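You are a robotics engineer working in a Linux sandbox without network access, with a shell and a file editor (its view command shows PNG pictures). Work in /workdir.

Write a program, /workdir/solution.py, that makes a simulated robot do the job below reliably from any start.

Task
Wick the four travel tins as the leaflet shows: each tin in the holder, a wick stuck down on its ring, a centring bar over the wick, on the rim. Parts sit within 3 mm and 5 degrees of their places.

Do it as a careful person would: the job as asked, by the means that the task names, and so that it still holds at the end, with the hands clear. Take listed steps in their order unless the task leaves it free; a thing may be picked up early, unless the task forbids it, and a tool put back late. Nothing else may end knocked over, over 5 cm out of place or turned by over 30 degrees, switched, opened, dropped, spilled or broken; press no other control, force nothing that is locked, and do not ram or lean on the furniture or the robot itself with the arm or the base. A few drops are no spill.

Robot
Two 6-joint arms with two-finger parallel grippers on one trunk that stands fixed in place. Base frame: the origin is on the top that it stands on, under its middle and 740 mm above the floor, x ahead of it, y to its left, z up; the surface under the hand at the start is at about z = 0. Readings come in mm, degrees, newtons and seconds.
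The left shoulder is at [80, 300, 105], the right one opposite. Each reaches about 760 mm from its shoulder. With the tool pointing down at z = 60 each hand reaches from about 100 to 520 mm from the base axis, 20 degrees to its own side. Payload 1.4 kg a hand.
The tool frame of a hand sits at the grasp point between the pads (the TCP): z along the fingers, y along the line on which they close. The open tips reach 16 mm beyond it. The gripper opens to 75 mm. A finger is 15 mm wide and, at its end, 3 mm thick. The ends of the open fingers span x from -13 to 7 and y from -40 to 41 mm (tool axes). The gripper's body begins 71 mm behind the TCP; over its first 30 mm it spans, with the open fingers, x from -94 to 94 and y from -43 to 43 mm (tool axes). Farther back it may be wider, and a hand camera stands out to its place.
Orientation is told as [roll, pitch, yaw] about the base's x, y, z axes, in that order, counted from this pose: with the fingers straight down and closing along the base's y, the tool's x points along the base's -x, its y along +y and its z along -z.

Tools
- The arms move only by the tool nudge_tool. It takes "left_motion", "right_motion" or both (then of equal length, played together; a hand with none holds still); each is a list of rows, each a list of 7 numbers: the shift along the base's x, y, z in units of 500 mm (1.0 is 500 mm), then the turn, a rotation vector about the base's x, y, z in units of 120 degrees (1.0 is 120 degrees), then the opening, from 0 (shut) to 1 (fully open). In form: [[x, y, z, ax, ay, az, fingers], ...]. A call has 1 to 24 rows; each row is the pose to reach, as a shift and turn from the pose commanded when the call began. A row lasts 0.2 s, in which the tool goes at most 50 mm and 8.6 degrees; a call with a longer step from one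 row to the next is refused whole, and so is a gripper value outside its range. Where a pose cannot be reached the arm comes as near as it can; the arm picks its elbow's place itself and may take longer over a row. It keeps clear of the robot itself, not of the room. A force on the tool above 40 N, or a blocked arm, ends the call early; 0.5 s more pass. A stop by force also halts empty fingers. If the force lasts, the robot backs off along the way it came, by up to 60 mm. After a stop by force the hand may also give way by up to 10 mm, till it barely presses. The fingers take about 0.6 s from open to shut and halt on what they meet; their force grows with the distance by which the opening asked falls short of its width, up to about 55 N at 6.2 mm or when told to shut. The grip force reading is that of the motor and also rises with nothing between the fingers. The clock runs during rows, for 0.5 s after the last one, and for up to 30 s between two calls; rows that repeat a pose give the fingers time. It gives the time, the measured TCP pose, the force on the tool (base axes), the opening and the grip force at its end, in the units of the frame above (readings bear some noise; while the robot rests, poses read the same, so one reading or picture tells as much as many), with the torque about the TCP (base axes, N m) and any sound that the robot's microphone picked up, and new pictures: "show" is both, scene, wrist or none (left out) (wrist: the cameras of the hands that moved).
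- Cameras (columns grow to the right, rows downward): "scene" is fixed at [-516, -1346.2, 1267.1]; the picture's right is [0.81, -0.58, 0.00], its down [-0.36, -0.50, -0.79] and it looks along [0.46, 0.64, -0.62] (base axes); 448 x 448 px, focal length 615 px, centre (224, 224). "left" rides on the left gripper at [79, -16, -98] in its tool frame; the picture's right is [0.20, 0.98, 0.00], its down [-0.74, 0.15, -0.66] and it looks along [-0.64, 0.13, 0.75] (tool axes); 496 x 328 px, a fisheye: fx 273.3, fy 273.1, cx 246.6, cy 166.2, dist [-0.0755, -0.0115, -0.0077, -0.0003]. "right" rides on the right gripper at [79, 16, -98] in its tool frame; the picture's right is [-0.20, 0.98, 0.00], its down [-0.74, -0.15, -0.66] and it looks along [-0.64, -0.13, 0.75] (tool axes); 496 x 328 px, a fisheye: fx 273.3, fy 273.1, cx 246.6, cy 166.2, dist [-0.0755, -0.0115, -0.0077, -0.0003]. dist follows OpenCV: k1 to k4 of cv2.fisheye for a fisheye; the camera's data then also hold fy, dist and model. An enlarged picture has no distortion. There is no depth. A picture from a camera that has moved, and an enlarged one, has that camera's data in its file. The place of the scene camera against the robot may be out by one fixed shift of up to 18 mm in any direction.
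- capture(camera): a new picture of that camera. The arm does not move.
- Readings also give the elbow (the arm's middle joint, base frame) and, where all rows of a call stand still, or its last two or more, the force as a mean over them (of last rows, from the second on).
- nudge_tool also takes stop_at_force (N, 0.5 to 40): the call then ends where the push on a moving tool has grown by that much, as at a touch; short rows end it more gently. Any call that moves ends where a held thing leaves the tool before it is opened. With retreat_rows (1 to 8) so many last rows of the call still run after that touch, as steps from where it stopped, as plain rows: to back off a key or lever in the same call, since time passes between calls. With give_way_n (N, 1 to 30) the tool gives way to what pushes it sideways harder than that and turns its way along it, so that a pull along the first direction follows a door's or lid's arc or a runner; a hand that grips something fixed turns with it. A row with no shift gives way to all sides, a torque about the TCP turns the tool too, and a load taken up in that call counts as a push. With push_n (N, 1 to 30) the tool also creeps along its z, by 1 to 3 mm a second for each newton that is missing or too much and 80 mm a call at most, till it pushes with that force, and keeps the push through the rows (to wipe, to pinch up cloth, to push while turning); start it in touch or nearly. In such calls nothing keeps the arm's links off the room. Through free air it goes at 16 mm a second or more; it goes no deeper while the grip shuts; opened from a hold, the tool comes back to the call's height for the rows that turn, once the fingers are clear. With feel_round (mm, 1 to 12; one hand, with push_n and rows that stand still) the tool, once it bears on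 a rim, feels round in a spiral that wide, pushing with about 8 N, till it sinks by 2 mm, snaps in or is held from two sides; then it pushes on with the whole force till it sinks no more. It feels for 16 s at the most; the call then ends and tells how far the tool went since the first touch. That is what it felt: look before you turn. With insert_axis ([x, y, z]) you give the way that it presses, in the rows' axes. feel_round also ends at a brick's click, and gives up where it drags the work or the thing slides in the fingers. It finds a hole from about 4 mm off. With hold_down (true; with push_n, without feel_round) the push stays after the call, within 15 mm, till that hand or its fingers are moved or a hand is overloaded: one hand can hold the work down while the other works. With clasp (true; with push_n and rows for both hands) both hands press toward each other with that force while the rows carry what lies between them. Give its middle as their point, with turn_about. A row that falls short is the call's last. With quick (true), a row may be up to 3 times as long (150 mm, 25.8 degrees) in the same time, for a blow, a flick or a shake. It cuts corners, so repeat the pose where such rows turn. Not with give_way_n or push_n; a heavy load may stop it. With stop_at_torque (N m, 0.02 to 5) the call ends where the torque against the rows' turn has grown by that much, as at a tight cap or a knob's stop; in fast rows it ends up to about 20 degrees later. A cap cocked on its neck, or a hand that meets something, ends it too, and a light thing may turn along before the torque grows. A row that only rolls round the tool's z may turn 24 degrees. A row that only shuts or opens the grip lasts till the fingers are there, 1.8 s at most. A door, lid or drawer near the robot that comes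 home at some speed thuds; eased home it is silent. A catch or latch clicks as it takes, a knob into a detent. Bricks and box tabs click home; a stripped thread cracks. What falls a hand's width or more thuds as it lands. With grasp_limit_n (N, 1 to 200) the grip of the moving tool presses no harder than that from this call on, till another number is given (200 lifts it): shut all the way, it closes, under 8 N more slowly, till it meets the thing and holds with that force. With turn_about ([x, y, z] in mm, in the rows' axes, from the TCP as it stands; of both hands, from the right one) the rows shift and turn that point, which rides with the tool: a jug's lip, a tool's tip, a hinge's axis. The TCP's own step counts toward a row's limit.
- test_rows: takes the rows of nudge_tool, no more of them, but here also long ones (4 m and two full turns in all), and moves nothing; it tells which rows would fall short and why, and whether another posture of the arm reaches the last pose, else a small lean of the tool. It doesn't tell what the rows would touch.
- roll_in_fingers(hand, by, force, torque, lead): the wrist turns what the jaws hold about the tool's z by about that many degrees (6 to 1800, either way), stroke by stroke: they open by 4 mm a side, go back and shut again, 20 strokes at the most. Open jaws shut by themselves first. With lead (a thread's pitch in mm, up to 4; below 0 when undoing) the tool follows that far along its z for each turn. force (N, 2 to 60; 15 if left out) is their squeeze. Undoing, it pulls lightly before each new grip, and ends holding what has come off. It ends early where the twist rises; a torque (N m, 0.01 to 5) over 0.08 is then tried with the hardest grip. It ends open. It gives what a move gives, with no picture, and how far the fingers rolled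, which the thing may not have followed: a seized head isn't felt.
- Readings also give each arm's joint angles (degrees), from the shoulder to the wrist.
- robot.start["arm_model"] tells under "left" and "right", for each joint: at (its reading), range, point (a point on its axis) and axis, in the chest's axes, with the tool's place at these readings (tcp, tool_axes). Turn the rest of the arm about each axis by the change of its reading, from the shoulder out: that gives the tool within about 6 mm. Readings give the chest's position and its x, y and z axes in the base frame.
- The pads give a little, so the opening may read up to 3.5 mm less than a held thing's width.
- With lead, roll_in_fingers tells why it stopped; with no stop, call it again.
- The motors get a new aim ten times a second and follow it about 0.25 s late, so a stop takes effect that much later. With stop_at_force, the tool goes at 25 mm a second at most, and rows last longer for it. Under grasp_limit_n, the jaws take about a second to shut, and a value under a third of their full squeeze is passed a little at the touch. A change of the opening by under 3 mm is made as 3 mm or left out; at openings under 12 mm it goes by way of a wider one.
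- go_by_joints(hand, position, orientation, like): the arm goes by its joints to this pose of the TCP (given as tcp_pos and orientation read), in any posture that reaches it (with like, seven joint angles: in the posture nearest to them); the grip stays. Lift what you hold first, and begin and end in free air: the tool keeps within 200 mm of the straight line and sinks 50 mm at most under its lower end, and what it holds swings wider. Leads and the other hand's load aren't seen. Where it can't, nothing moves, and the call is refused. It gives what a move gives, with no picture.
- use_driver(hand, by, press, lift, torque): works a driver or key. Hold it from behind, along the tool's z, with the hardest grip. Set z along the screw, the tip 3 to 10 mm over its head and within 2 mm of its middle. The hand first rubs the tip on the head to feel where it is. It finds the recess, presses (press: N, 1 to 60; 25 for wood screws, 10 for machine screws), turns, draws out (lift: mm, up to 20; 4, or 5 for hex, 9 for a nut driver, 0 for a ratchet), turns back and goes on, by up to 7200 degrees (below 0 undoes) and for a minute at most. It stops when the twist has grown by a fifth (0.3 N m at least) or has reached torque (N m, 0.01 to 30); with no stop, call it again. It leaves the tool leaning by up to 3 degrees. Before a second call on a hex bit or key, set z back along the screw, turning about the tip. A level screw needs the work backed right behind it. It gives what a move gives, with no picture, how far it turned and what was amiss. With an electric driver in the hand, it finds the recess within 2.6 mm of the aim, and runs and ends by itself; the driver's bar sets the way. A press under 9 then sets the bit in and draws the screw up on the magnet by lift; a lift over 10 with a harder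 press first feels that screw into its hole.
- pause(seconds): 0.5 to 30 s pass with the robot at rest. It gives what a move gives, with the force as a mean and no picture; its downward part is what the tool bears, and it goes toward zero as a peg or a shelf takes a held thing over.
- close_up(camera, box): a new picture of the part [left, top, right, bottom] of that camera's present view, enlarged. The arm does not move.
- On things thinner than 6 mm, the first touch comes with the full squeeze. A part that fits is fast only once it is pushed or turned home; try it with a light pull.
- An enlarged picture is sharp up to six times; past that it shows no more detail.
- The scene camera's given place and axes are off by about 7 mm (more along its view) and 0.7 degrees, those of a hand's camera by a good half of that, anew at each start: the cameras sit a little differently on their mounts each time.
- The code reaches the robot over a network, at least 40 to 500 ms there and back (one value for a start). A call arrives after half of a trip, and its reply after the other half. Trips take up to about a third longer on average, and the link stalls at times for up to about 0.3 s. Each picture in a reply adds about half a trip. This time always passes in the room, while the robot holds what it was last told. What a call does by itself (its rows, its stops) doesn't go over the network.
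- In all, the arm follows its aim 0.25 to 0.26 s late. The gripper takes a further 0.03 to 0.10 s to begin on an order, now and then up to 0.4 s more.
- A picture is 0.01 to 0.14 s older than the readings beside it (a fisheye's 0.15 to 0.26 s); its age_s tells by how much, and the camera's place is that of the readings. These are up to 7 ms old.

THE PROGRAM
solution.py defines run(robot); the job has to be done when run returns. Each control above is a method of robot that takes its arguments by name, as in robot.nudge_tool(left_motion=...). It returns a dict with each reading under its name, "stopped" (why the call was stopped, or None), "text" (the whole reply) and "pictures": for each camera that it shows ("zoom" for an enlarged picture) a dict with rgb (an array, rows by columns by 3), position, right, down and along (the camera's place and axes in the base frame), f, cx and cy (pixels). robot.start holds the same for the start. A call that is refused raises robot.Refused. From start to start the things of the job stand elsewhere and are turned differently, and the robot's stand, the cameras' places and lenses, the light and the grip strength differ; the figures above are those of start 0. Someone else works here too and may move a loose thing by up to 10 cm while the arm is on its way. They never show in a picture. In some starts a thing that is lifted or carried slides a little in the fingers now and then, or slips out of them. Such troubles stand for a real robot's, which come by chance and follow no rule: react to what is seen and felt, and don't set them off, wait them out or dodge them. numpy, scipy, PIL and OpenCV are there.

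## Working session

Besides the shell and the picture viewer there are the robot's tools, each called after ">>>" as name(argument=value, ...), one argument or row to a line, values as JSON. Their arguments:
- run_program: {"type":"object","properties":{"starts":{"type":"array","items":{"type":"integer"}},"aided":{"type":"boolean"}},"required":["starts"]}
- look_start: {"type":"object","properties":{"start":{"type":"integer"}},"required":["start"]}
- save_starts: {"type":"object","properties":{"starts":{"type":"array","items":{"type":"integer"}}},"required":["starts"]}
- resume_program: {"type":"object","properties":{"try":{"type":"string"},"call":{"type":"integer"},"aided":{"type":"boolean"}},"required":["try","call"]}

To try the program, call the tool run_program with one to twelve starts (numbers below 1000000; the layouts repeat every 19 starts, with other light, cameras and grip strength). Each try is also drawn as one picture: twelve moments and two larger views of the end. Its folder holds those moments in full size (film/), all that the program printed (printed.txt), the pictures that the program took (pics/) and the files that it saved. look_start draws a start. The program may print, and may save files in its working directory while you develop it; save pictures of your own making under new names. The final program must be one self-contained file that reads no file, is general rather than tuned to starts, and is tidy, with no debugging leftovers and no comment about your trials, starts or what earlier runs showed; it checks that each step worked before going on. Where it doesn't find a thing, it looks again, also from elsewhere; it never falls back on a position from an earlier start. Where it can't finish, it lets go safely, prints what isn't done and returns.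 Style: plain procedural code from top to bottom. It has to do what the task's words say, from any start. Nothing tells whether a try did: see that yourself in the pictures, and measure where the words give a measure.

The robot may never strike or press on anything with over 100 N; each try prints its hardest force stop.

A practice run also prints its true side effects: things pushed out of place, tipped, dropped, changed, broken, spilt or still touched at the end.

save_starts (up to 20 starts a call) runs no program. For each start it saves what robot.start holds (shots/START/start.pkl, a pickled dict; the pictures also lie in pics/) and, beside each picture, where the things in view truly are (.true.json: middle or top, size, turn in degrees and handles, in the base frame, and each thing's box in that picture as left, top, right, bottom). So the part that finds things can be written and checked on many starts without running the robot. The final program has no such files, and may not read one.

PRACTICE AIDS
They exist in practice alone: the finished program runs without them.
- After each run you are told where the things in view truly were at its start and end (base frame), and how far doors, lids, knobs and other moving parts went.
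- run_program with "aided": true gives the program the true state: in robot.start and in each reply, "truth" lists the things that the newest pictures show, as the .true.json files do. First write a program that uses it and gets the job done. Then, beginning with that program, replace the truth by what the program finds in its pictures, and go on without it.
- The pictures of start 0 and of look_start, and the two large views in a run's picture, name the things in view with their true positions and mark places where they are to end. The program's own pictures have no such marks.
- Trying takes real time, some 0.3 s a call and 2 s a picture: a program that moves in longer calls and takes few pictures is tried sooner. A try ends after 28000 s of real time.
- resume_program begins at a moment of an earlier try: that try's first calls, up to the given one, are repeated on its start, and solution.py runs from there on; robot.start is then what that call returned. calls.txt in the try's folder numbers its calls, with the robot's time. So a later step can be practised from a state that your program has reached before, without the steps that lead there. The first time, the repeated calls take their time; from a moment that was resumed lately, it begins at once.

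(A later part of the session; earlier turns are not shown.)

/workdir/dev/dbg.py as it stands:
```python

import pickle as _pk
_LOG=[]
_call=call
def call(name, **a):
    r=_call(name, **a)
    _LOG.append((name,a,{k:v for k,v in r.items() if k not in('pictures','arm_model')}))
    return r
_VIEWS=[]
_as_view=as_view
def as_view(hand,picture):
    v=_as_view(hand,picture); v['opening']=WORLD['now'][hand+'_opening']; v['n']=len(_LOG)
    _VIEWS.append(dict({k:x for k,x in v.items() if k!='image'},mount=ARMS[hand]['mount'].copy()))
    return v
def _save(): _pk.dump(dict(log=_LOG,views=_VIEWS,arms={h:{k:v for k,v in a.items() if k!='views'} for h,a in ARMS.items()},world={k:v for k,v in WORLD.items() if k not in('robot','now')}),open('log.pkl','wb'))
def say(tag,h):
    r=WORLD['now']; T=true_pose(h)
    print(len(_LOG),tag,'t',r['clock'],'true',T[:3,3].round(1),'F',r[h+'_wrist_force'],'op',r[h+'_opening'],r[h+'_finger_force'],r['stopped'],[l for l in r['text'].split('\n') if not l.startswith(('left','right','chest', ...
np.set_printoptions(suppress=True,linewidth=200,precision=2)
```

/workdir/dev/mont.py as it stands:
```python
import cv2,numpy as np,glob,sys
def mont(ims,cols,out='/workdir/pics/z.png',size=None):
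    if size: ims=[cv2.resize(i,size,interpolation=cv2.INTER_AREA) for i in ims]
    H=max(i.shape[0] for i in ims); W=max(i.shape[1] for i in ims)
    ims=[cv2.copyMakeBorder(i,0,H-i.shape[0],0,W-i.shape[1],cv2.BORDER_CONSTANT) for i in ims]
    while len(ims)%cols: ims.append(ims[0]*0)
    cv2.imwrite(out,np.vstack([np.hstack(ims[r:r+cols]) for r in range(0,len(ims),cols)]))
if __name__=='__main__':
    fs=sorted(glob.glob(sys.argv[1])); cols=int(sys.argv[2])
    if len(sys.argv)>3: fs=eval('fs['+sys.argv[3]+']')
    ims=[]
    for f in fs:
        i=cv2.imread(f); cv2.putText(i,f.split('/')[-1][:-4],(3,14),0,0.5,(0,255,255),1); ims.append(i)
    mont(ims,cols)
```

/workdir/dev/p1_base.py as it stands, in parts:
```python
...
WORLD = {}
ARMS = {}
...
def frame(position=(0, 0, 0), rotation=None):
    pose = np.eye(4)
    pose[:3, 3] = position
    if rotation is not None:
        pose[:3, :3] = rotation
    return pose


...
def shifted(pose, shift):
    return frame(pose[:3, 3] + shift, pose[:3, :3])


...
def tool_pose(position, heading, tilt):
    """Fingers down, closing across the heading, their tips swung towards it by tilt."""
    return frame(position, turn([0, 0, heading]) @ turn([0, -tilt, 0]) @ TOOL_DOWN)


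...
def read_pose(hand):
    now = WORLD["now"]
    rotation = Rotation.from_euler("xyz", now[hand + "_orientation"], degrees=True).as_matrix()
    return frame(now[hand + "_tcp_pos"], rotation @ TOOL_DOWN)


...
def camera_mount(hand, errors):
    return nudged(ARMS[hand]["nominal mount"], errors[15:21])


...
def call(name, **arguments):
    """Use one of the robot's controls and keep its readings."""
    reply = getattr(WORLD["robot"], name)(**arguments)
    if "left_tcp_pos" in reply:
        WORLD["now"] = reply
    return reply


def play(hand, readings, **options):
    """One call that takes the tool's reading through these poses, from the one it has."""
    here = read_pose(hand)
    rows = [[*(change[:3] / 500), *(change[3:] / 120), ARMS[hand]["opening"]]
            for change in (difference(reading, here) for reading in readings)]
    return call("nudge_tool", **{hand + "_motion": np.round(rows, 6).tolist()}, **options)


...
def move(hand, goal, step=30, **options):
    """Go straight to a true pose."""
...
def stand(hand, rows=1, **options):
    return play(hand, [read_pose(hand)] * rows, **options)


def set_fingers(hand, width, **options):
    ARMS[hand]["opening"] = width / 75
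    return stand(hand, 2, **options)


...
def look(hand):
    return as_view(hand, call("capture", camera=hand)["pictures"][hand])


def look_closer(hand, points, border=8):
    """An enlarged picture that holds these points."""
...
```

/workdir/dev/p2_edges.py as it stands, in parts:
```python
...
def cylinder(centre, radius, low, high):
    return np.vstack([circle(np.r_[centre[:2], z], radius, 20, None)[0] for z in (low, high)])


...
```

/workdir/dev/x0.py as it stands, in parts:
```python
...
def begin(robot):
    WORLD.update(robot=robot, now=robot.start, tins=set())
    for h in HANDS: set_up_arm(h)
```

View /workdir/pics/z.png

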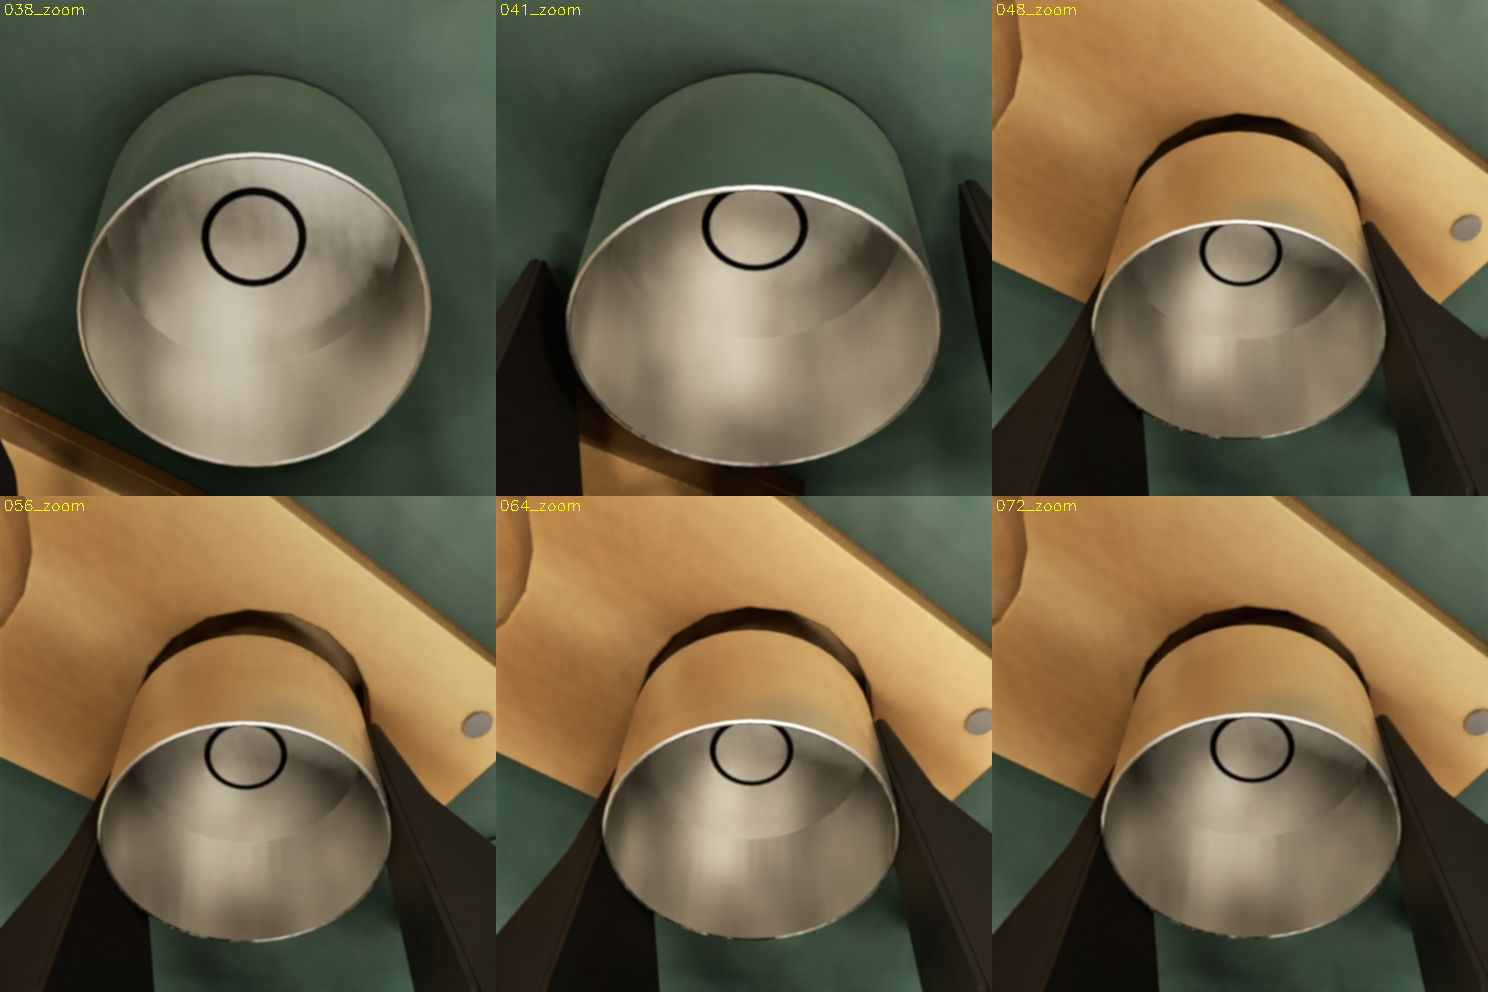

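```bash
cd /workdir/dev; cat >> x0.py <<'EOF'

def preset(h):
    ARMS[h]['errors']=np.array([-0.21,0.88,-0.68,2.49,-2.28,4.64,0.02,-0.01,0.42,9.03,-7.21,0.34,-0.08,-0.08,-0.21,-2.44,-0.27,-0.72,-0.06,-0.13,0.17])
    ARMS[h]['mount']=camera_mount(h,ARMS[h]['errors'])
def near(name,p):
    r = call("capture", camera="scene")
    T=[t for t in r['truth'] if name in t['name']]
    if not T: return None
    t=min(T,key=lambda t:np.hypot(t['centre'][0]-p[0],t['centre'][1]-p[1])); return t['centre'],t['yaw'],t['tilt'],t['foot_top_z']
EOF
sed -i "s/\[l for l in r\['text'\].split('\\\\n') if not l.startswith(('left','right','chest','clock'))\]/[l for l in r['text'].split('\\\\n') if not l.startswith(('left_','right_','chest','clock','stop')) and 'joints allow' not in l]/" dbg.py; tail -3 dbg.py
cat > x1.py <<'EOF'

def run(robot):
    begin(robot); h='right'; preset(h)
    WORLD['holder']=frame([320,-175,0])
    try:
        move(h,tool_pose([300,-175,130],30,5))
        move(h,tool_pose([213,-37,80],45,0)); move(h,tool_pose([213,-37,31],45,0),step=15)
        set_fingers(h,0,grasp_limit_n=30)
        move(h,tool_pose([213,-37,70],45,0),step=15)
        move(h,tool_pose([320,-39,70],45,0),step=20); move(h,tool_pose([320,-39,51],45,0),step=20)
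        move(h,tool_pose([320,-39,29],45,0),step=5,stop_at_force=8); say('in',h)
        set_fingers(h,75); move(h,tool_pose([320,-39,100],45,0)); print(near('tin',[320,-40]))
        set_fingers(h,24)
        move(h,tool_pose([420,-116,130],15,10)); w=[446,-116]; look_closer(h,cylinder(w,10,6,96)); look(h)
        move(h,tool_pose([446,-116,120],15,10)); look_closer(h,cylinder(w,10,6,96))
        move(h,tool_pose([446,-116,76],15,10),step=15); move(h,tool_pose([446,-116,76],15,10),step=15); say('at wick',h); look_closer(h,cylinder(w,10,6,96))
        set_fingers(h,0,grasp_limit_n=30); say('grip',h); look_closer(h,cylinder(w,10,6,96)); print(near('wick',w))
        for z in (78,81,84,88,95):
            move(h,tool_pose([446,-116,z],15,10)); say('up',h)
        print(near('tabbed',w))
        move(h,tool_pose([446,-116,122],15,10)); look_closer(h,cylinder(w,10,50,140))
        move(h,tool_pose([320,-40,122],15,10),step=20); move(h,tool_pose([320,-40,122],15,10)); say('over',h); look(h); look_closer(h,cylinder([320,-40],30,6,120)); print(near('tabbed',[320,-40]))
        move(h,tool_pose([320,-40,86],15,10),step=10); say('low',h);look_closer(h,cylinder([320,-40],30,6,50)); print(near('tabbed',[320,-40]))
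        for z in (80,78,77,76,75,74,73):
            move(h,tool_pose([320,-40,z],15,10)); say('down',h)
        look_closer(h,cylinder([320,-40],30,6,100)); print(near('tabbed',[320,-40]))
        for z in (76,79,82):
            move(h,tool_pose([320,-40,z],15,10)); say('pull',h); print(near('tabbed',[320,-40]),near('tin',[320,-40]))
        move(h,tool_pose([320,-40,70],15,10),stop_at_force=8,step=3); say('press',h)
        set_fingers(h,24); say('open',h); move(h,tool_pose([320,-40,130],15,10)); look_closer(h,cylinder([320,-40],30,6,100));print(near('tabbed',[320,-40]))
        set_fingers(h,40)
        b=[349,-421]
        move(h,tool_pose([300,-200,135],0,5)); move(h,tool_pose([349,-421,70],0,0)); look_closer(h,cylinder(b,38,0,22))
        move(h,tool_pose([349,-421,70],-90,0)); look_closer(h,cylinder(b,38,0,22))
        move(h,tool_pose([300,-421,35],0,30)); look_closer(h,cylinder(b,38,0,22))
    finally: _save()
EOF
cat p1_base.py p2_edges.py dbg.py x0.py x1.py > ../solution.py
```

```text
    r=WORLD['now']; T=true_pose(h)
    print(len(_LOG),tag,'t',r['clock'],'true',T[:3,3].round(1),'F',r[h+'_wrist_force'],'op',r[h+'_opening'],r[h+'_finger_force'],r['stopped'],[l for l in r['text'].split('\n') if not l.startswith(('left_','right_','chest','clock','stop')) and 'joints allow' not in l])
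np.set_printoptions(suppress=True,linewidth=200,precision=2)
```

>>> run_program(
  starts=[4],
  aided=true,
)

```text
start 4: the program ran to its end; ended at 66 s after 70 calls; force stops 0; side effects: none; picture: runs/009_start4/film.png
truly, at the start (base frame, mm): travel tin middle [325.0, 254.0, 19.0], turned 13.0 degrees; tabbed wick middle [446.0, -116.0, 51.0], turned 93.0 degrees; centring bar middle [349.0, -421.0, 11.0], turned 179.0 degrees; travel tin middle [471.0, 48.0, 19.0], turned -101.0 degrees; tabbed wick middle [449.0, -164.0, 51.0], turned 93.0 degrees; centring bar middle [538.0, -472.0, 11.0], turned 14.0 degrees; travel tin middle [337.0, 78.0, 19.0], turned -131.0 degrees; tabbed wick middle [451.0, -212.0, 51.0], turned 93.0 degrees; centring bar middle [475.0, -449.0, 11.0], turned 93.0 degrees; travel tin middle [213.0, -37.0, 19.0], turned -79.0 degrees; tabbed wick middle [454.0, -260.0, 51.0], turned 93.0 degrees; centring bar middle [352.0, -519.0, 11.0], turned 15.0 degrees; wick plate middle [445.0, -188.0, 3.0], turned -87.0 degrees; leaflet middle [619.0, -175.0, 133.0], turned -90.0 degrees; wick spool middle [630.0, 325.0, 40.0], turned 90.0 degrees; lid carton middle [630.0, -655.0, 40.0], turned -97.0 degrees
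truly, at the end (base frame, mm): travel tin middle [325.0, 254.0, 19.0], turned 13.0 degrees; tabbed wick middle [321.0, -40.0, 55.0], turned 89.0 degrees; centring bar middle [349.0, -421.0, 11.0], turned 179.0 degrees; travel tin middle [471.0, 48.0, 19.0], turned -101.0 degrees; tabbed wick middle [449.0, -164.0, 51.0], turned 93.0 degrees; centring bar middle [538.0, -472.0, 11.0], turned 14.0 degrees; travel tin middle [337.0, 78.0, 19.0], turned -131.0 degrees; tabbed wick middle [451.0, -212.0, 51.0], turned 93.0 degrees; centring bar middle [475.0, -449.0, 11.0], turned 93.0 degrees; travel tin middle [320.0, -39.0, 25.0], turned -79.0 degrees; tabbed wick middle [454.0, -259.0, 51.0], turned 93.0 degrees; centring bar middle [352.0, -519.0, 11.0], turned 15.0 degrees; wick spool middle [630.0, 325.0, 40.0], turned 90.0 degrees; wick plate middle [445.0, -188.0, 3.0], turned -87.0 degrees; leaflet middle [619.0, -175.0, 133.0], turned -90.0 degrees; lid carton middle [630.0, -655.0, 40.0], turned -97.0 degrees
w's line, as far along as the tool got []
([319.0, -40.0, 25.0], -78.0, 0, [6.0, 44.0])
19 at wick t 23.9 true [ 445.8 -116.2   74.6] F [0.8, -0.3, -0.5] op 24.0 0.0 None []
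21 grip t 26.2 true [ 445.9 -115.2   76.5] F [1.1, 2.1, 1.7] op 1.5 30.3 None []
([446.0, -116.0, 51.0], 93.0, 0, [6.0, 96.0])
24 up t 27.6 true [ 446.4 -116.    78. ] F [-1.3, -0.4, -0.5] op 1.5 30.8 None []
25 up t 28.6 true [ 446.3 -116.7   80.3] F [-2.3, -1.2, -1.0] op 1.5 30.9 None []
26 up t 29.4 true [ 445.5 -116.1   83.4] F [-1.1, -0.2, -0.7] op 1.5 31.1 None []
27 up t 30.3 true [ 446.2 -115.9   88.8] F [-2.7, -1.9, -1.0] op 1.5 30.3 None []
28 up t 31.2 true [ 446.8 -115.4   95.1] F [-1.7, -1.6, -0.9] op 1.5 30.8 None []
([447.0, -116.0, 70.0], 92.0, 0, [25.0, 115.0])
33 over t 35.7 true [320.5 -39.2 122.5] F [1.7, 2.1, 0.6] op 1.5 30.5 None []
([320.0, -39.0, 94.0], 91.0, 1, [49.0, 139.0])
37 low t 37.8 true [319.4 -40.5  86.5] F [0.4, 0.9, 0.6] op 1.5 30.3 None []
([319.0, -41.0, 58.0], 90.0, 1, [13.0, 103.0])
40 down t 39.1 true [319.4 -39.6  82.2] F [0.5, 0.5, 5.8] op 1.5 30.5 None []
41 down t 40.0 true [319.3 -40.1  81.5] F [1.1, -0.2, 13.9] op 1.5 30.6 None []
42 down t 40.9 true [319.9 -41.   80.5] F [-1.2, -0.7, 18.4] op 1.5 31.1 None []
43 down t 41.8 true [318.5 -41.   78.6] F [-1.1, -0.6, 25.7] op 1.5 30.9 None []
44 down t 42.6 true [318.7 -41.8  75.4] F [-0.8, -1.5, 27.4] op 1.5 30.4 None []
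45 down t 43.5 true [318.9 -41.1  74.8] F [-0.8, -2.4, 28.0] op 1.5 30.6 None []
46 down t 44.4 true [319.  -41.6  74.2] F [-1.1, -2.7, 31.2] op 1.5 30.8 None []
([320.0, -40.0, 55.0], 90.0, 0, [9.0, 100.0])
49 pull t 45.7 true [319.5 -40.9  74.5] F [-1.9, -3.8, 27.5] op 1.5 30.7 None []
([321.0, -40.0, 55.0], 90.0, 0, [10.0, 100.0]) ([320.0, -39.0, 25.0], -79.0, 0, [6.0, 44.0])
52 pull t 47.0 true [320.7 -38.8  78.4] F [-2.6, -2.2, 26.4] op 1.5 30.9 None []
([321.0, -40.0, 54.0], 90.0, 1, [9.0, 99.0]) ([320.0, -39.0, 25.0], -79.0, 0, [6.0, 44.0])
55 pull t 48.4 true [320.8 -38.7  80. ] F [-1.1, -3.8, 21.3] op 1.5 30.4 None []
([321.0, -40.0, 54.0], 89.0, 0, [9.0, 99.0]) ([320.0, -39.0, 25.0], -79.0, 0, [6.0, 44.0])
58 press t 50.4 true [320.1 -39.7  81. ] F [-1.4, -0.7, 13.6] op 1.5 30.5 stopped in row 4 (right hand): the force on the tool changed by as much as was asked; the commanded pose now lies on the row's line, as far along as the tool got []
59 open t 51.7 true [319.1 -41.   75.8] F [-0.9, 0.4, 0.3] op 23.5 0.1 None []
([321.0, -40.0, 55.0], 89.0, 0, [10.0, 100.0])
```

```bash
cd /workdir; cat runs/009_start4/printed.txt | cut -c1-220; python3 dev/mont.py 'runs/009_start4/pics/*zoom*.png' 4 ':12'
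```

```text
8 in t 13.2 true [319.7 -39.1  35.2] F [0.1, -0.4, 0.5] op 56.5 30.1 stopped in row 5 (right hand): the force on the tool changed by as much as was asked; the commanded pose now lies on the row's line, as far along as th
([319.0, -40.0, 25.0], -78.0, 0, [6.0, 44.0])
19 at wick t 23.9 true [ 445.8 -116.2   74.6] F [0.8, -0.3, -0.5] op 24.0 0.0 None []
21 grip t 26.2 true [ 445.9 -115.2   76.5] F [1.1, 2.1, 1.7] op 1.5 30.3 None []
([446.0, -116.0, 51.0], 93.0, 0, [6.0, 96.0])
24 up t 27.6 true [ 446.4 -116.    78. ] F [-1.3, -0.4, -0.5] op 1.5 30.8 None []
25 up t 28.6 true [ 446.3 -116.7   80.3] F [-2.3, -1.2, -1.0] op 1.5 30.9 None []
26 up t 29.4 true [ 445.5 -116.1   83.4] F [-1.1, -0.2, -0.7] op 1.5 31.1 None []
27 up t 30.3 true [ 446.2 -115.9   88.8] F [-2.7, -1.9, -1.0] op 1.5 30.3 None []
28 up t 31.2 true [ 446.8 -115.4   95.1] F [-1.7, -1.6, -0.9] op 1.5 30.8 None []
([447.0, -116.0, 70.0], 92.0, 0, [25.0, 115.0])
33 over t 35.7 true [320.5 -39.2 122.5] F [1.7, 2.1, 0.6] op 1.5 30.5 None []
([320.0, -39.0, 94.0], 91.0, 1, [49.0, 139.0])
37 low t 37.8 true [319.4 -40.5  86.5] F [0.4, 0.9, 0.6] op 1.5 30.3 None []
([319.0, -41.0, 58.0], 90.0, 1, [13.0, 103.0])
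40 down t 39.1 true [319.4 -39.6  82.2] F [0.5, 0.5, 5.8] op 1.5 30.5 None []
41 down t 40.0 true [319.3 -40.1  81.5] F [1.1, -0.2, 13.9] op 1.5 30.6 None []
42 down t 40.9 true [319.9 -41.   80.5] F [-1.2, -0.7, 18.4] op 1.5 31.1 None []
43 down t 41.8 true [318.5 -41.   78.6] F [-1.1, -0.6, 25.7] op 1.5 30.9 None []
44 down t 42.6 true [318.7 -41.8  75.4] F [-0.8, -1.5, 27.4] op 1.5 30.4 None []
45 down t 43.5 true [318.9 -41.1  74.8] F [-0.8, -2.4, 28.0] op 1.5 30.6 None []
46 down t 44.4 true [319.  -41.6  74.2] F [-1.1, -2.7, 31.2] op 1.5 30.8 None []
([320.0, -40.0, 55.0], 90.0, 0, [9.0, 100.0])
49 pull t 45.7 true [319.5 -40.9  74.5] F [-1.9, -3.8, 27.5] op 1.5 30.7 None []
([321.0, -40.0, 55.0], 90.0, 0, [10.0, 100.0]) ([320.0, -39.0, 25.0], -79.0, 0, [6.0, 44.0])
52 pull t 47.0 true [320.7 -38.8  78.4] F [-2.6, -2.2, 26.4] op 1.5 30.9 None []
([321.0, -40.0, 54.0], 90.0, 1, [9.0, 99.0]) ([320.0, -39.0, 25.0], -79.0, 0, [6.0, 44.0])
55 pull t 48.4 true [320.8 -38.7  80. ] F [-1.1, -3.8, 21.3] op 1.5 30.4 None []
([321.0, -40.0, 54.0], 89.0, 0, [9.0, 99.0]) ([320.0, -39.0, 25.0], -79.0, 0, [6.0, 44.0])
58 press t 50.4 true [320.1 -39.7  81. ] F [-1.4, -0.7, 13.6] op 1.5 30.5 stopped in row 4 (right hand): the force on the tool changed by as much as was asked; the commanded pose now lies on the row's line, as far along 
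59 open t 51.7 true [319.1 -41.   75.8] F [-0.9, 0.4, 0.3] op 23.5 0.1 None []
([321.0, -40.0, 55.0], 89.0, 0, [10.0, 100.0])
```

View /workdir/pics/z.png

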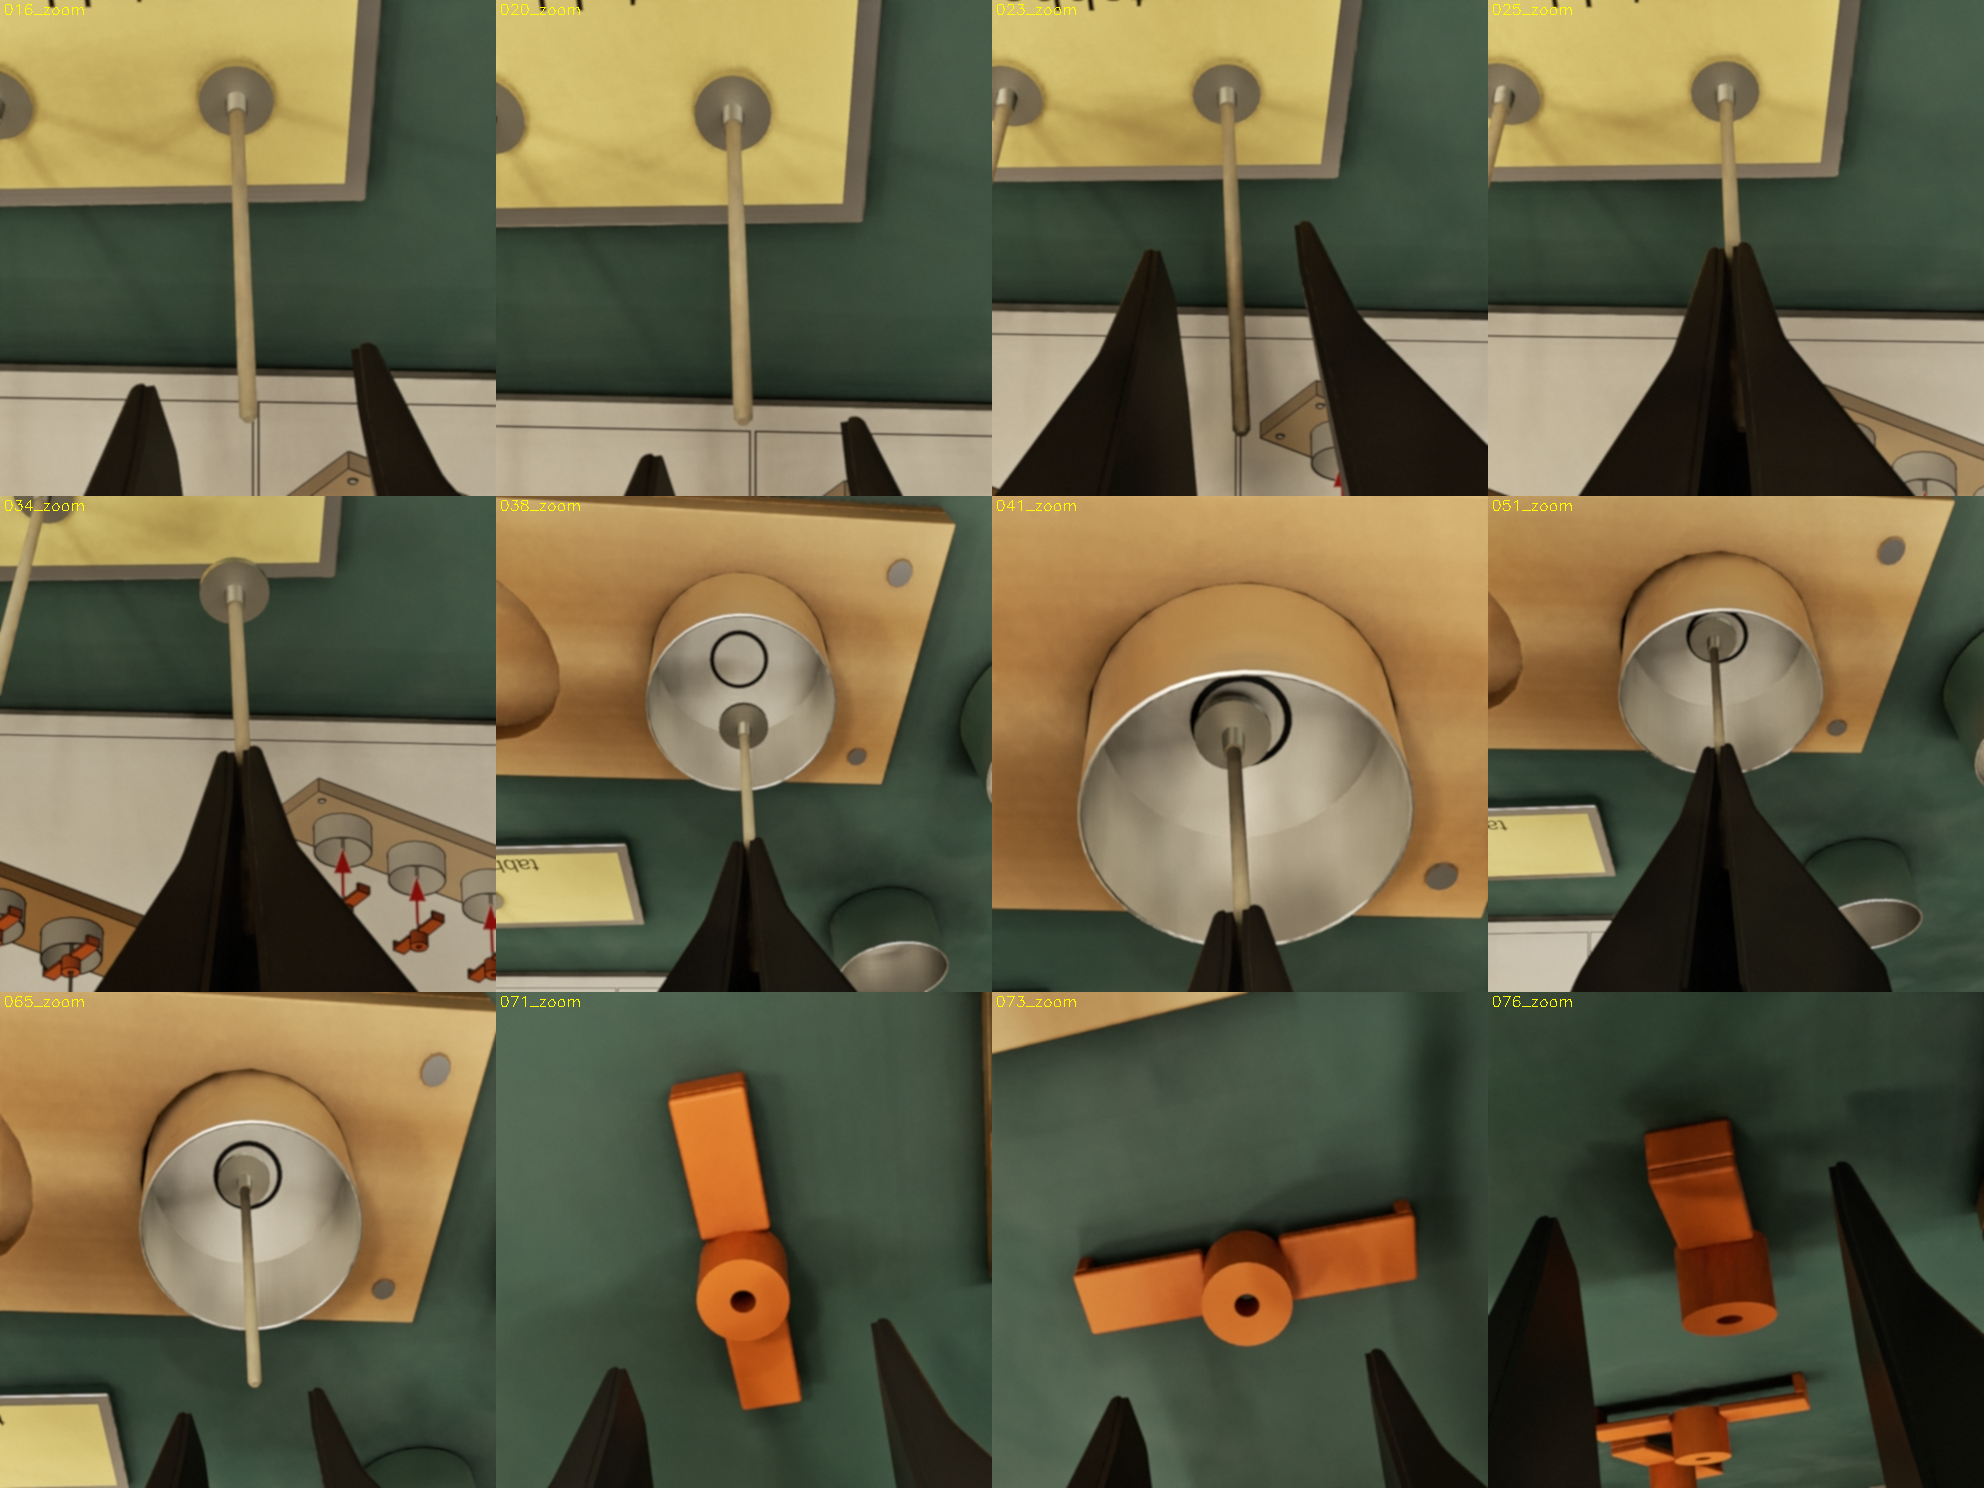

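```bash
cd /workdir/dev; cat > x1.py <<'EOF'

def run(robot):
    begin(robot); h='right'; preset(h)
    WORLD['holder']=frame([320,-175,0])
    def rel(d,**o): return play(h,[shifted(read_pose(h),d)],**o)
    try:
        move(h,tool_pose([300,-175,130],30,5))
        move(h,tool_pose([213,-37,80],45,0)); move(h,tool_pose([213,-37,31],45,0),step=15)
        set_fingers(h,0,grasp_limit_n=30)
        move(h,tool_pose([213,-37,70],45,0),step=15)
        move(h,tool_pose([320,-39,70],45,0),step=20); move(h,tool_pose([320,-39,51],45,0),step=20)
        move(h,tool_pose([320,-39,29],45,0),step=5,stop_at_force=8)
        set_fingers(h,75); move(h,tool_pose([320,-39,100],45,0))
        set_fingers(h,24); w=[446,-116]
        move(h,tool_pose([420,-116,130],15,10)); move(h,tool_pose([446,-116,120],15,10))
        move(h,tool_pose([446,-116,76],15,10),step=15); move(h,tool_pose([446,-116,76],15,10),step=15)
        set_fingers(h,0,grasp_limit_n=30)
        move(h,tool_pose([446,-116,122],15,10))
        move(h,tool_pose([320,-39,122],15,10),step=20)
        move(h,tool_pose([320,-39,88],15,10),step=10); move(h,tool_pose([320,-39,88],15,10),step=10); say('low',h); print(near('tabbed',[320,-40]))
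        for d in (4,5,5.5,6,7,8,10):
            rel([0,0,-d]); stand(h,2); say('down %s'%d,h)
            rel([0,0,d+3]); a,b=near('tabbed',[320,-40]),near('travel',[320,-40]); print(a,b)
            rel([0,0,-3])
            if b[3][0]>7: break
        move(h,tool_pose([320,-39,70],15,10),stop_at_force=8,step=3); say('press',h)
        set_fingers(h,24); move(h,tool_pose([320,-40,130],15,10)); print(near('tabbed',[320,-40]))
        set_fingers(h,40)
        b=[349,-421]
        move(h,tool_pose([300,-200,135],0,5)); move(h,tool_pose([349,-421,70],-1,0))
        move(h,tool_pose([349,-421,21],-1,0),step=12); move(h,tool_pose([349,-421,21],-1,0),step=12); look_closer(h,cylinder(b,38,0,22))
        set_fingers(h,0,grasp_limit_n=30); say('grip',h); look_closer(h,cylinder(b,38,0,22)); print(near('bar',b))
        move(h,tool_pose([320,-300,130],0,0)); move(h,tool_pose([320,-60,130],0,0)); say('near',h); look_closer(h,cylinder([320,-50],40,30,130)); print(near('bar',[320,-60]))
        for off in ((0,0),(2,0),(0,3),(-4,0),(0,-5),(6,0)):
            p=np.array([320,-39,124])+[*off,0]
            move(h,tool_pose(p,0,0)); move(h,tool_pose(p,0,0)); say('over %s'%(off,),h); print(near('bar',[320,-40]),near('tabbed',[320,-40]))
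            if off==(0,0): look_closer(h,cylinder([320,-40],40,30,130))
            move(h,tool_pose(p-[0,0,32],0,0),step=4,stop_at_force=4); say('down',h); print(near('bar',[320,-40]),near('tabbed',[320,-40]),near('travel',[320,-40])); look_closer(h,cylinder([320,-40],40,10,110))
            move(h,tool_pose(p,0,0),step=8)
        p=np.array([320,-39,124]); move(h,tool_pose(p,0,0))
        move(h,tool_pose(p-[0,0,70],0,0),step=5,stop_at_force=5); say('seated',h); look_closer(h,cylinder([320,-40],40,10,70))
        set_fingers(h,36); move(h,tool_pose(p+[0,0,6],0,0)); print(near('bar',[320,-40]),near('tabbed',[320,-40]),near('travel',[320,-40])); look_closer(h,cylinder([320,-40],40,10,100))
    finally: _save()
EOF
cat p1_base.py p2_edges.py dbg.py x0.py x1.py > ../solution.py; sed -i "s/r\['stopped'\],/(r['stopped'] or '')[:16],/" dbg.py ../solution.py
```

```text
(no output)
```

>>> run_program(
  starts=[4],
  aided=true,
)

```text
start 4: the program ran to its end; ended at 122 s after 138 calls; force stops 0; side effects: none; picture: runs/010_start4/film.png
truly, at the start (base frame, mm): travel tin middle [325.0, 254.0, 19.0], turned 13.0 degrees; tabbed wick middle [446.0, -116.0, 51.0], turned 93.0 degrees; centring bar middle [349.0, -421.0, 11.0], turned 179.0 degrees; travel tin middle [471.0, 48.0, 19.0], turned -101.0 degrees; tabbed wick middle [449.0, -164.0, 51.0], turned 93.0 degrees; centring bar middle [538.0, -472.0, 11.0], turned 14.0 degrees; travel tin middle [337.0, 78.0, 19.0], turned -131.0 degrees; tabbed wick middle [451.0, -212.0, 51.0], turned 93.0 degrees; centring bar middle [475.0, -449.0, 11.0], turned 93.0 degrees; travel tin middle [213.0, -37.0, 19.0], turned -79.0 degrees; tabbed wick middle [454.0, -260.0, 51.0], turned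 93.0 degrees; centring bar middle [352.0, -519.0, 11.0], turned 15.0 degrees; wick plate middle [445.0, -188.0, 3.0], turned -87.0 degrees; leaflet middle [619.0, -175.0, 133.0], turned -90.0 degrees; wick spool middle [630.0, 325.0, 40.0], turned 90.0 degrees; lid carton middle [630.0, -655.0, 40.0], turned -97.0 degrees
truly, at the end (base frame, mm): travel tin middle [325.0, 254.0, 19.0], turned 13.0 degrees; tabbed wick middle [320.0, -40.0, 55.0], turned 88.0 degrees; centring bar middle [319.0, -40.0, 48.0], turned 179.0 degrees; travel tin middle [471.0, 48.0, 19.0], turned -101.0 degrees; tabbed wick middle [449.0, -164.0, 51.0], turned 93.0 degrees; centring bar middle [538.0, -472.0, 11.0], turned 14.0 degrees; travel tin middle [337.0, 78.0, 19.0], turned -131.0 degrees; tabbed wick middle [452.0, -212.0, 51.0], turned 93.0 degrees; centring bar middle [475.0, -449.0, 11.0], turned 93.0 degrees; travel tin middle [319.0, -40.0, 25.0], turned -79.0 degrees; tabbed wick middle [454.0, -260.0, 51.0], turned 93.0 degrees; centring bar middle [352.0, -519.0, 11.0], turned 15.0 degrees; wick plate middle [445.0, -188.0, 3.0], turned -87.0 degrees; wick spool middle [630.0, 325.0, 40.0], turned 90.0 degrees; leaflet middle [619.0, -175.0, 133.0], turned -90.0 degrees
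]) ([320.0, -40.0, 55.0], 88.0, 0, [10.0, 100.0])
74 down t 75.9 true [318.9 -39.9  91. ] F [1.1, 1.6, -0.7] op 17.0 27.8  []
([318.0, -41.0, 79.0], 179.0, 1, [68.0, 90.0]) ([320.0, -40.0, 55.0], 88.0, 1, [10.0, 100.0]) ([319.0, -41.0, 25.0], -79.0, 0, [6.0, 44.0])
81 over (2, 0) t 80.2 true [321.8 -39.2 124.3] F [0.2, -1.0, -1.1] op 17.0 27.8  []
([321.0, -39.0, 113.0], 180.0, 0, [102.0, 123.0]) ([320.0, -40.0, 55.0], 88.0, 0, [10.0, 100.0])
84 down t 83.1 true [321.4 -39.3  90.5] F [0.9, 2.2, 1.0] op 17.0 28.1  []
([320.0, -40.0, 78.0], 180.0, 1, [67.0, 89.0]) ([320.0, -40.0, 55.0], 88.0, 0, [10.0, 100.0]) ([319.0, -41.0, 25.0], -79.0, 0, [6.0, 44.0])
91 over (0, 3) t 87.5 true [319.3 -35.5 124.3] F [0.0, -0.7, -0.4] op 17.0 27.7  []
([319.0, -36.0, 112.0], 179.0, 1, [101.0, 123.0]) ([320.0, -40.0, 55.0], 88.0, 0, [10.0, 100.0])
94 down t 90.4 true [319.1 -35.6  92.1] F [0.7, 0.6, 0.0] op 17.0 28.0  []
([319.0, -37.0, 80.0], 180.0, 0, [69.0, 91.0]) ([320.0, -38.0, 55.0], 88.0, 2, [10.0, 100.0]) ([319.0, -41.0, 25.0], -79.0, 0, [6.0, 44.0])
101 over (-4, 0) t 94.5 true [315.8 -38.4 123.9] F [-0.4, -0.8, -0.2] op 17.0 28.1  []
([316.0, -39.0, 112.0], 180.0, 0, [101.0, 123.0]) ([320.0, -40.0, 55.0], 88.0, 0, [10.0, 100.0])
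104 down t 97.2 true [315.6 -39.8  91.7] F [0.4, 0.7, 0.9] op 17.0 28.6  []
([315.0, -41.0, 80.0], 179.0, 0, [69.0, 91.0]) ([318.0, -40.0, 55.0], 88.0, 3, [10.0, 101.0]) ([319.0, -41.0, 25.0], -79.0, 0, [6.0, 44.0])
111 over (0, -5) t 101.7 true [319.7 -42.8 124.5] F [-0.8, -0.6, -0.5] op 17.0 28.0  []
([318.0, -42.0, 113.0], 180.0, 0, [102.0, 124.0]) ([320.0, -40.0, 55.0], 88.0, 0, [10.0, 100.0])
114 down t 104.6 true [318.8 -44.6  92.9] F [-0.5, 0.0, 0.0] op 17.0 28.2  []
([318.0, -45.0, 81.0], 180.0, 1, [70.0, 92.0]) ([320.0, -42.0, 55.0], 88.0, 4, [10.0, 101.0]) ([319.0, -41.0, 25.0], -79.0, 0, [6.0, 44.0])
121 over (6, 0) t 108.7 true [325.7 -38.7 124.2] F [-1.0, -0.5, -1.0] op 17.0 28.0  []
([325.0, -39.0, 112.0], 179.0, 0, [101.0, 123.0]) ([320.0, -40.0, 55.0], 88.0, 0, [10.0, 100.0])
124 down t 111.6 true [325.9 -40.1  92.2] F [-0.2, 1.3, 1.2] op 17.0 27.7  []
([325.0, -41.0, 80.0], 180.0, 1, [69.0, 91.0]) ([322.0, -40.0, 55.0], 88.0, 2, [10.0, 101.0]) ([319.0, -41.0, 25.0], -79.0, 0, [6.0, 44.0])
131 seated t 118.6 true [320.2 -39.4  59.9] F [0.3, -1.3, -0.6] op 17.0 28.3 stopped in row 1 []
([319.0, -40.0, 48.0], 179.0, 0, [38.0, 59.0]) ([320.0, -40.0, 55.0], 88.0, 0, [10.0, 100.0]) ([319.0, -40.0, 25.0], -79.0, 0, [6.0, 44.0])
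```

```bash
cd /workdir; head -n 32 runs/010_start4/printed.txt | cut -c1-220; python3 dev/mont.py 'runs/010_start4/pics/*zoom*.png' 4 ':12'
```

```text
20 low t 31.0 true [320.1 -39.1  87.8] F [0.4, -0.6, -0.1] op 1.5 30.8  []
([319.0, -39.0, 60.0], 91.0, 0, [15.0, 105.0])
23 down 4 t 33.1 true [320.6 -38.9  83.8] F [-0.2, 0.8, -0.1] op 1.5 30.1  []
([320.0, -39.0, 61.0], 91.0, 0, [16.0, 106.0]) ([319.0, -40.0, 25.0], -78.0, 0, [6.0, 44.0])
29 down 5 t 37.2 true [320.9 -38.6  83. ] F [-0.5, -0.3, -0.2] op 1.5 30.3  []
([321.0, -39.0, 62.0], 90.0, 0, [17.0, 107.0]) ([319.0, -40.0, 25.0], -78.0, 0, [6.0, 44.0])
35 down 5.5 t 41.2 true [320.7 -39.5  82.8] F [0.1, 0.0, -0.3] op 1.5 31.0  []
([320.0, -39.0, 62.0], 90.0, 0, [17.0, 107.0]) ([319.0, -40.0, 25.0], -78.0, 0, [6.0, 44.0])
41 down 6 t 45.3 true [321.5 -38.6  82.6] F [0.4, 0.2, 0.5] op 1.5 30.8  []
([321.0, -38.0, 63.0], 89.0, 0, [18.0, 108.0]) ([319.0, -40.0, 25.0], -78.0, 0, [6.0, 44.0])
47 down 7 t 49.3 true [321.1 -39.   82.3] F [-0.2, 0.9, 3.0] op 1.5 30.3  []
([321.0, -39.0, 62.0], 88.0, 0, [17.0, 107.0]) ([319.0, -40.0, 32.0], -79.0, 0, [13.0, 51.0])
52 press t 53.1 true [320.9 -39.6  83. ] F [-0.4, 0.8, 0.7] op 1.5 31.0 stopped in row 5 []
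([320.0, -40.0, 55.0], 88.0, 0, [10.0, 100.0])
62 grip t 65.9 true [ 349.8 -420.9   20.3] F [0.5, -1.2, -0.4] op 17.0 26.9  []
([349.0, -421.0, 11.0], 179.0, 0, [0.0, 22.0])
66 near t 70.8 true [319.6 -60.  132.1] F [-2.4, -1.7, -0.7] op 17.0 28.5  []
([318.0, -60.0, 120.0], 180.0, 0, [110.0, 131.0])
70 over (0, 0) t 72.9 true [320.5 -39.  123.6] F [-1.5, -1.3, -1.2] op 17.0 28.6  []
([320.0, -40.0, 112.0], 179.0, 0, [101.0, 123.0]) ([320.0, -40.0, 55.0], 88.0, 0, [10.0, 100.0])
74 down t 75.9 true [318.9 -39.9  91. ] F [1.1, 1.6, -0.7] op 17.0 27.8  []
([318.0, -41.0, 79.0], 179.0, 1, [68.0, 90.0]) ([320.0, -40.0, 55.0], 88.0, 1, [10.0, 100.0]) ([319.0, -41.0, 25.0], -79.0, 0, [6.0, 44.0])
81 over (2, 0) t 80.2 true [321.8 -39.2 124.3] F [0.2, -1.0, -1.1] op 17.0 27.8  []
([321.0, -39.0, 113.0], 180.0, 0, [102.0, 123.0]) ([320.0, -40.0, 55.0], 88.0, 0, [10.0, 100.0])
84 down t 83.1 true [321.4 -39.3  90.5] F [0.9, 2.2, 1.0] op 17.0 28.1  []
([320.0, -40.0, 78.0], 180.0, 1, [67.0, 89.0]) ([320.0, -40.0, 55.0], 88.0, 0, [10.0, 100.0]) ([319.0, -41.0, 25.0], -79.0, 0, [6.0, 44.0])
91 over (0, 3) t 87.5 true [319.3 -35.5 124.3] F [0.0, -0.7, -0.4] op 17.0 27.7  []
([319.0, -36.0, 112.0], 179.0, 1, [101.0, 123.0]) ([320.0, -40.0, 55.0], 88.0, 0, [10.0, 100.0])
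94 down t 90.4 true [319.1 -35.6  92.1] F [0.7, 0.6, 0.0] op 17.0 28.0  []
([319.0, -37.0, 80.0], 180.0, 0, [69.0, 91.0]) ([320.0, -38.0, 55.0], 88.0, 2, [10.0, 100.0]) ([319.0, -41.0, 25.0], -79.0, 0, [6.0, 44.0])
101 over (-4, 0) t 94.5 true [315.8 -38.4 123.9] F [-0.4, -0.8, -0.2] op 17.0 28.1  []
([316.0, -39.0, 112.0], 180.0, 0, [101.0, 123.0]) ([320.0, -40.0, 55.0], 88.0, 0, [10.0, 100.0])
```

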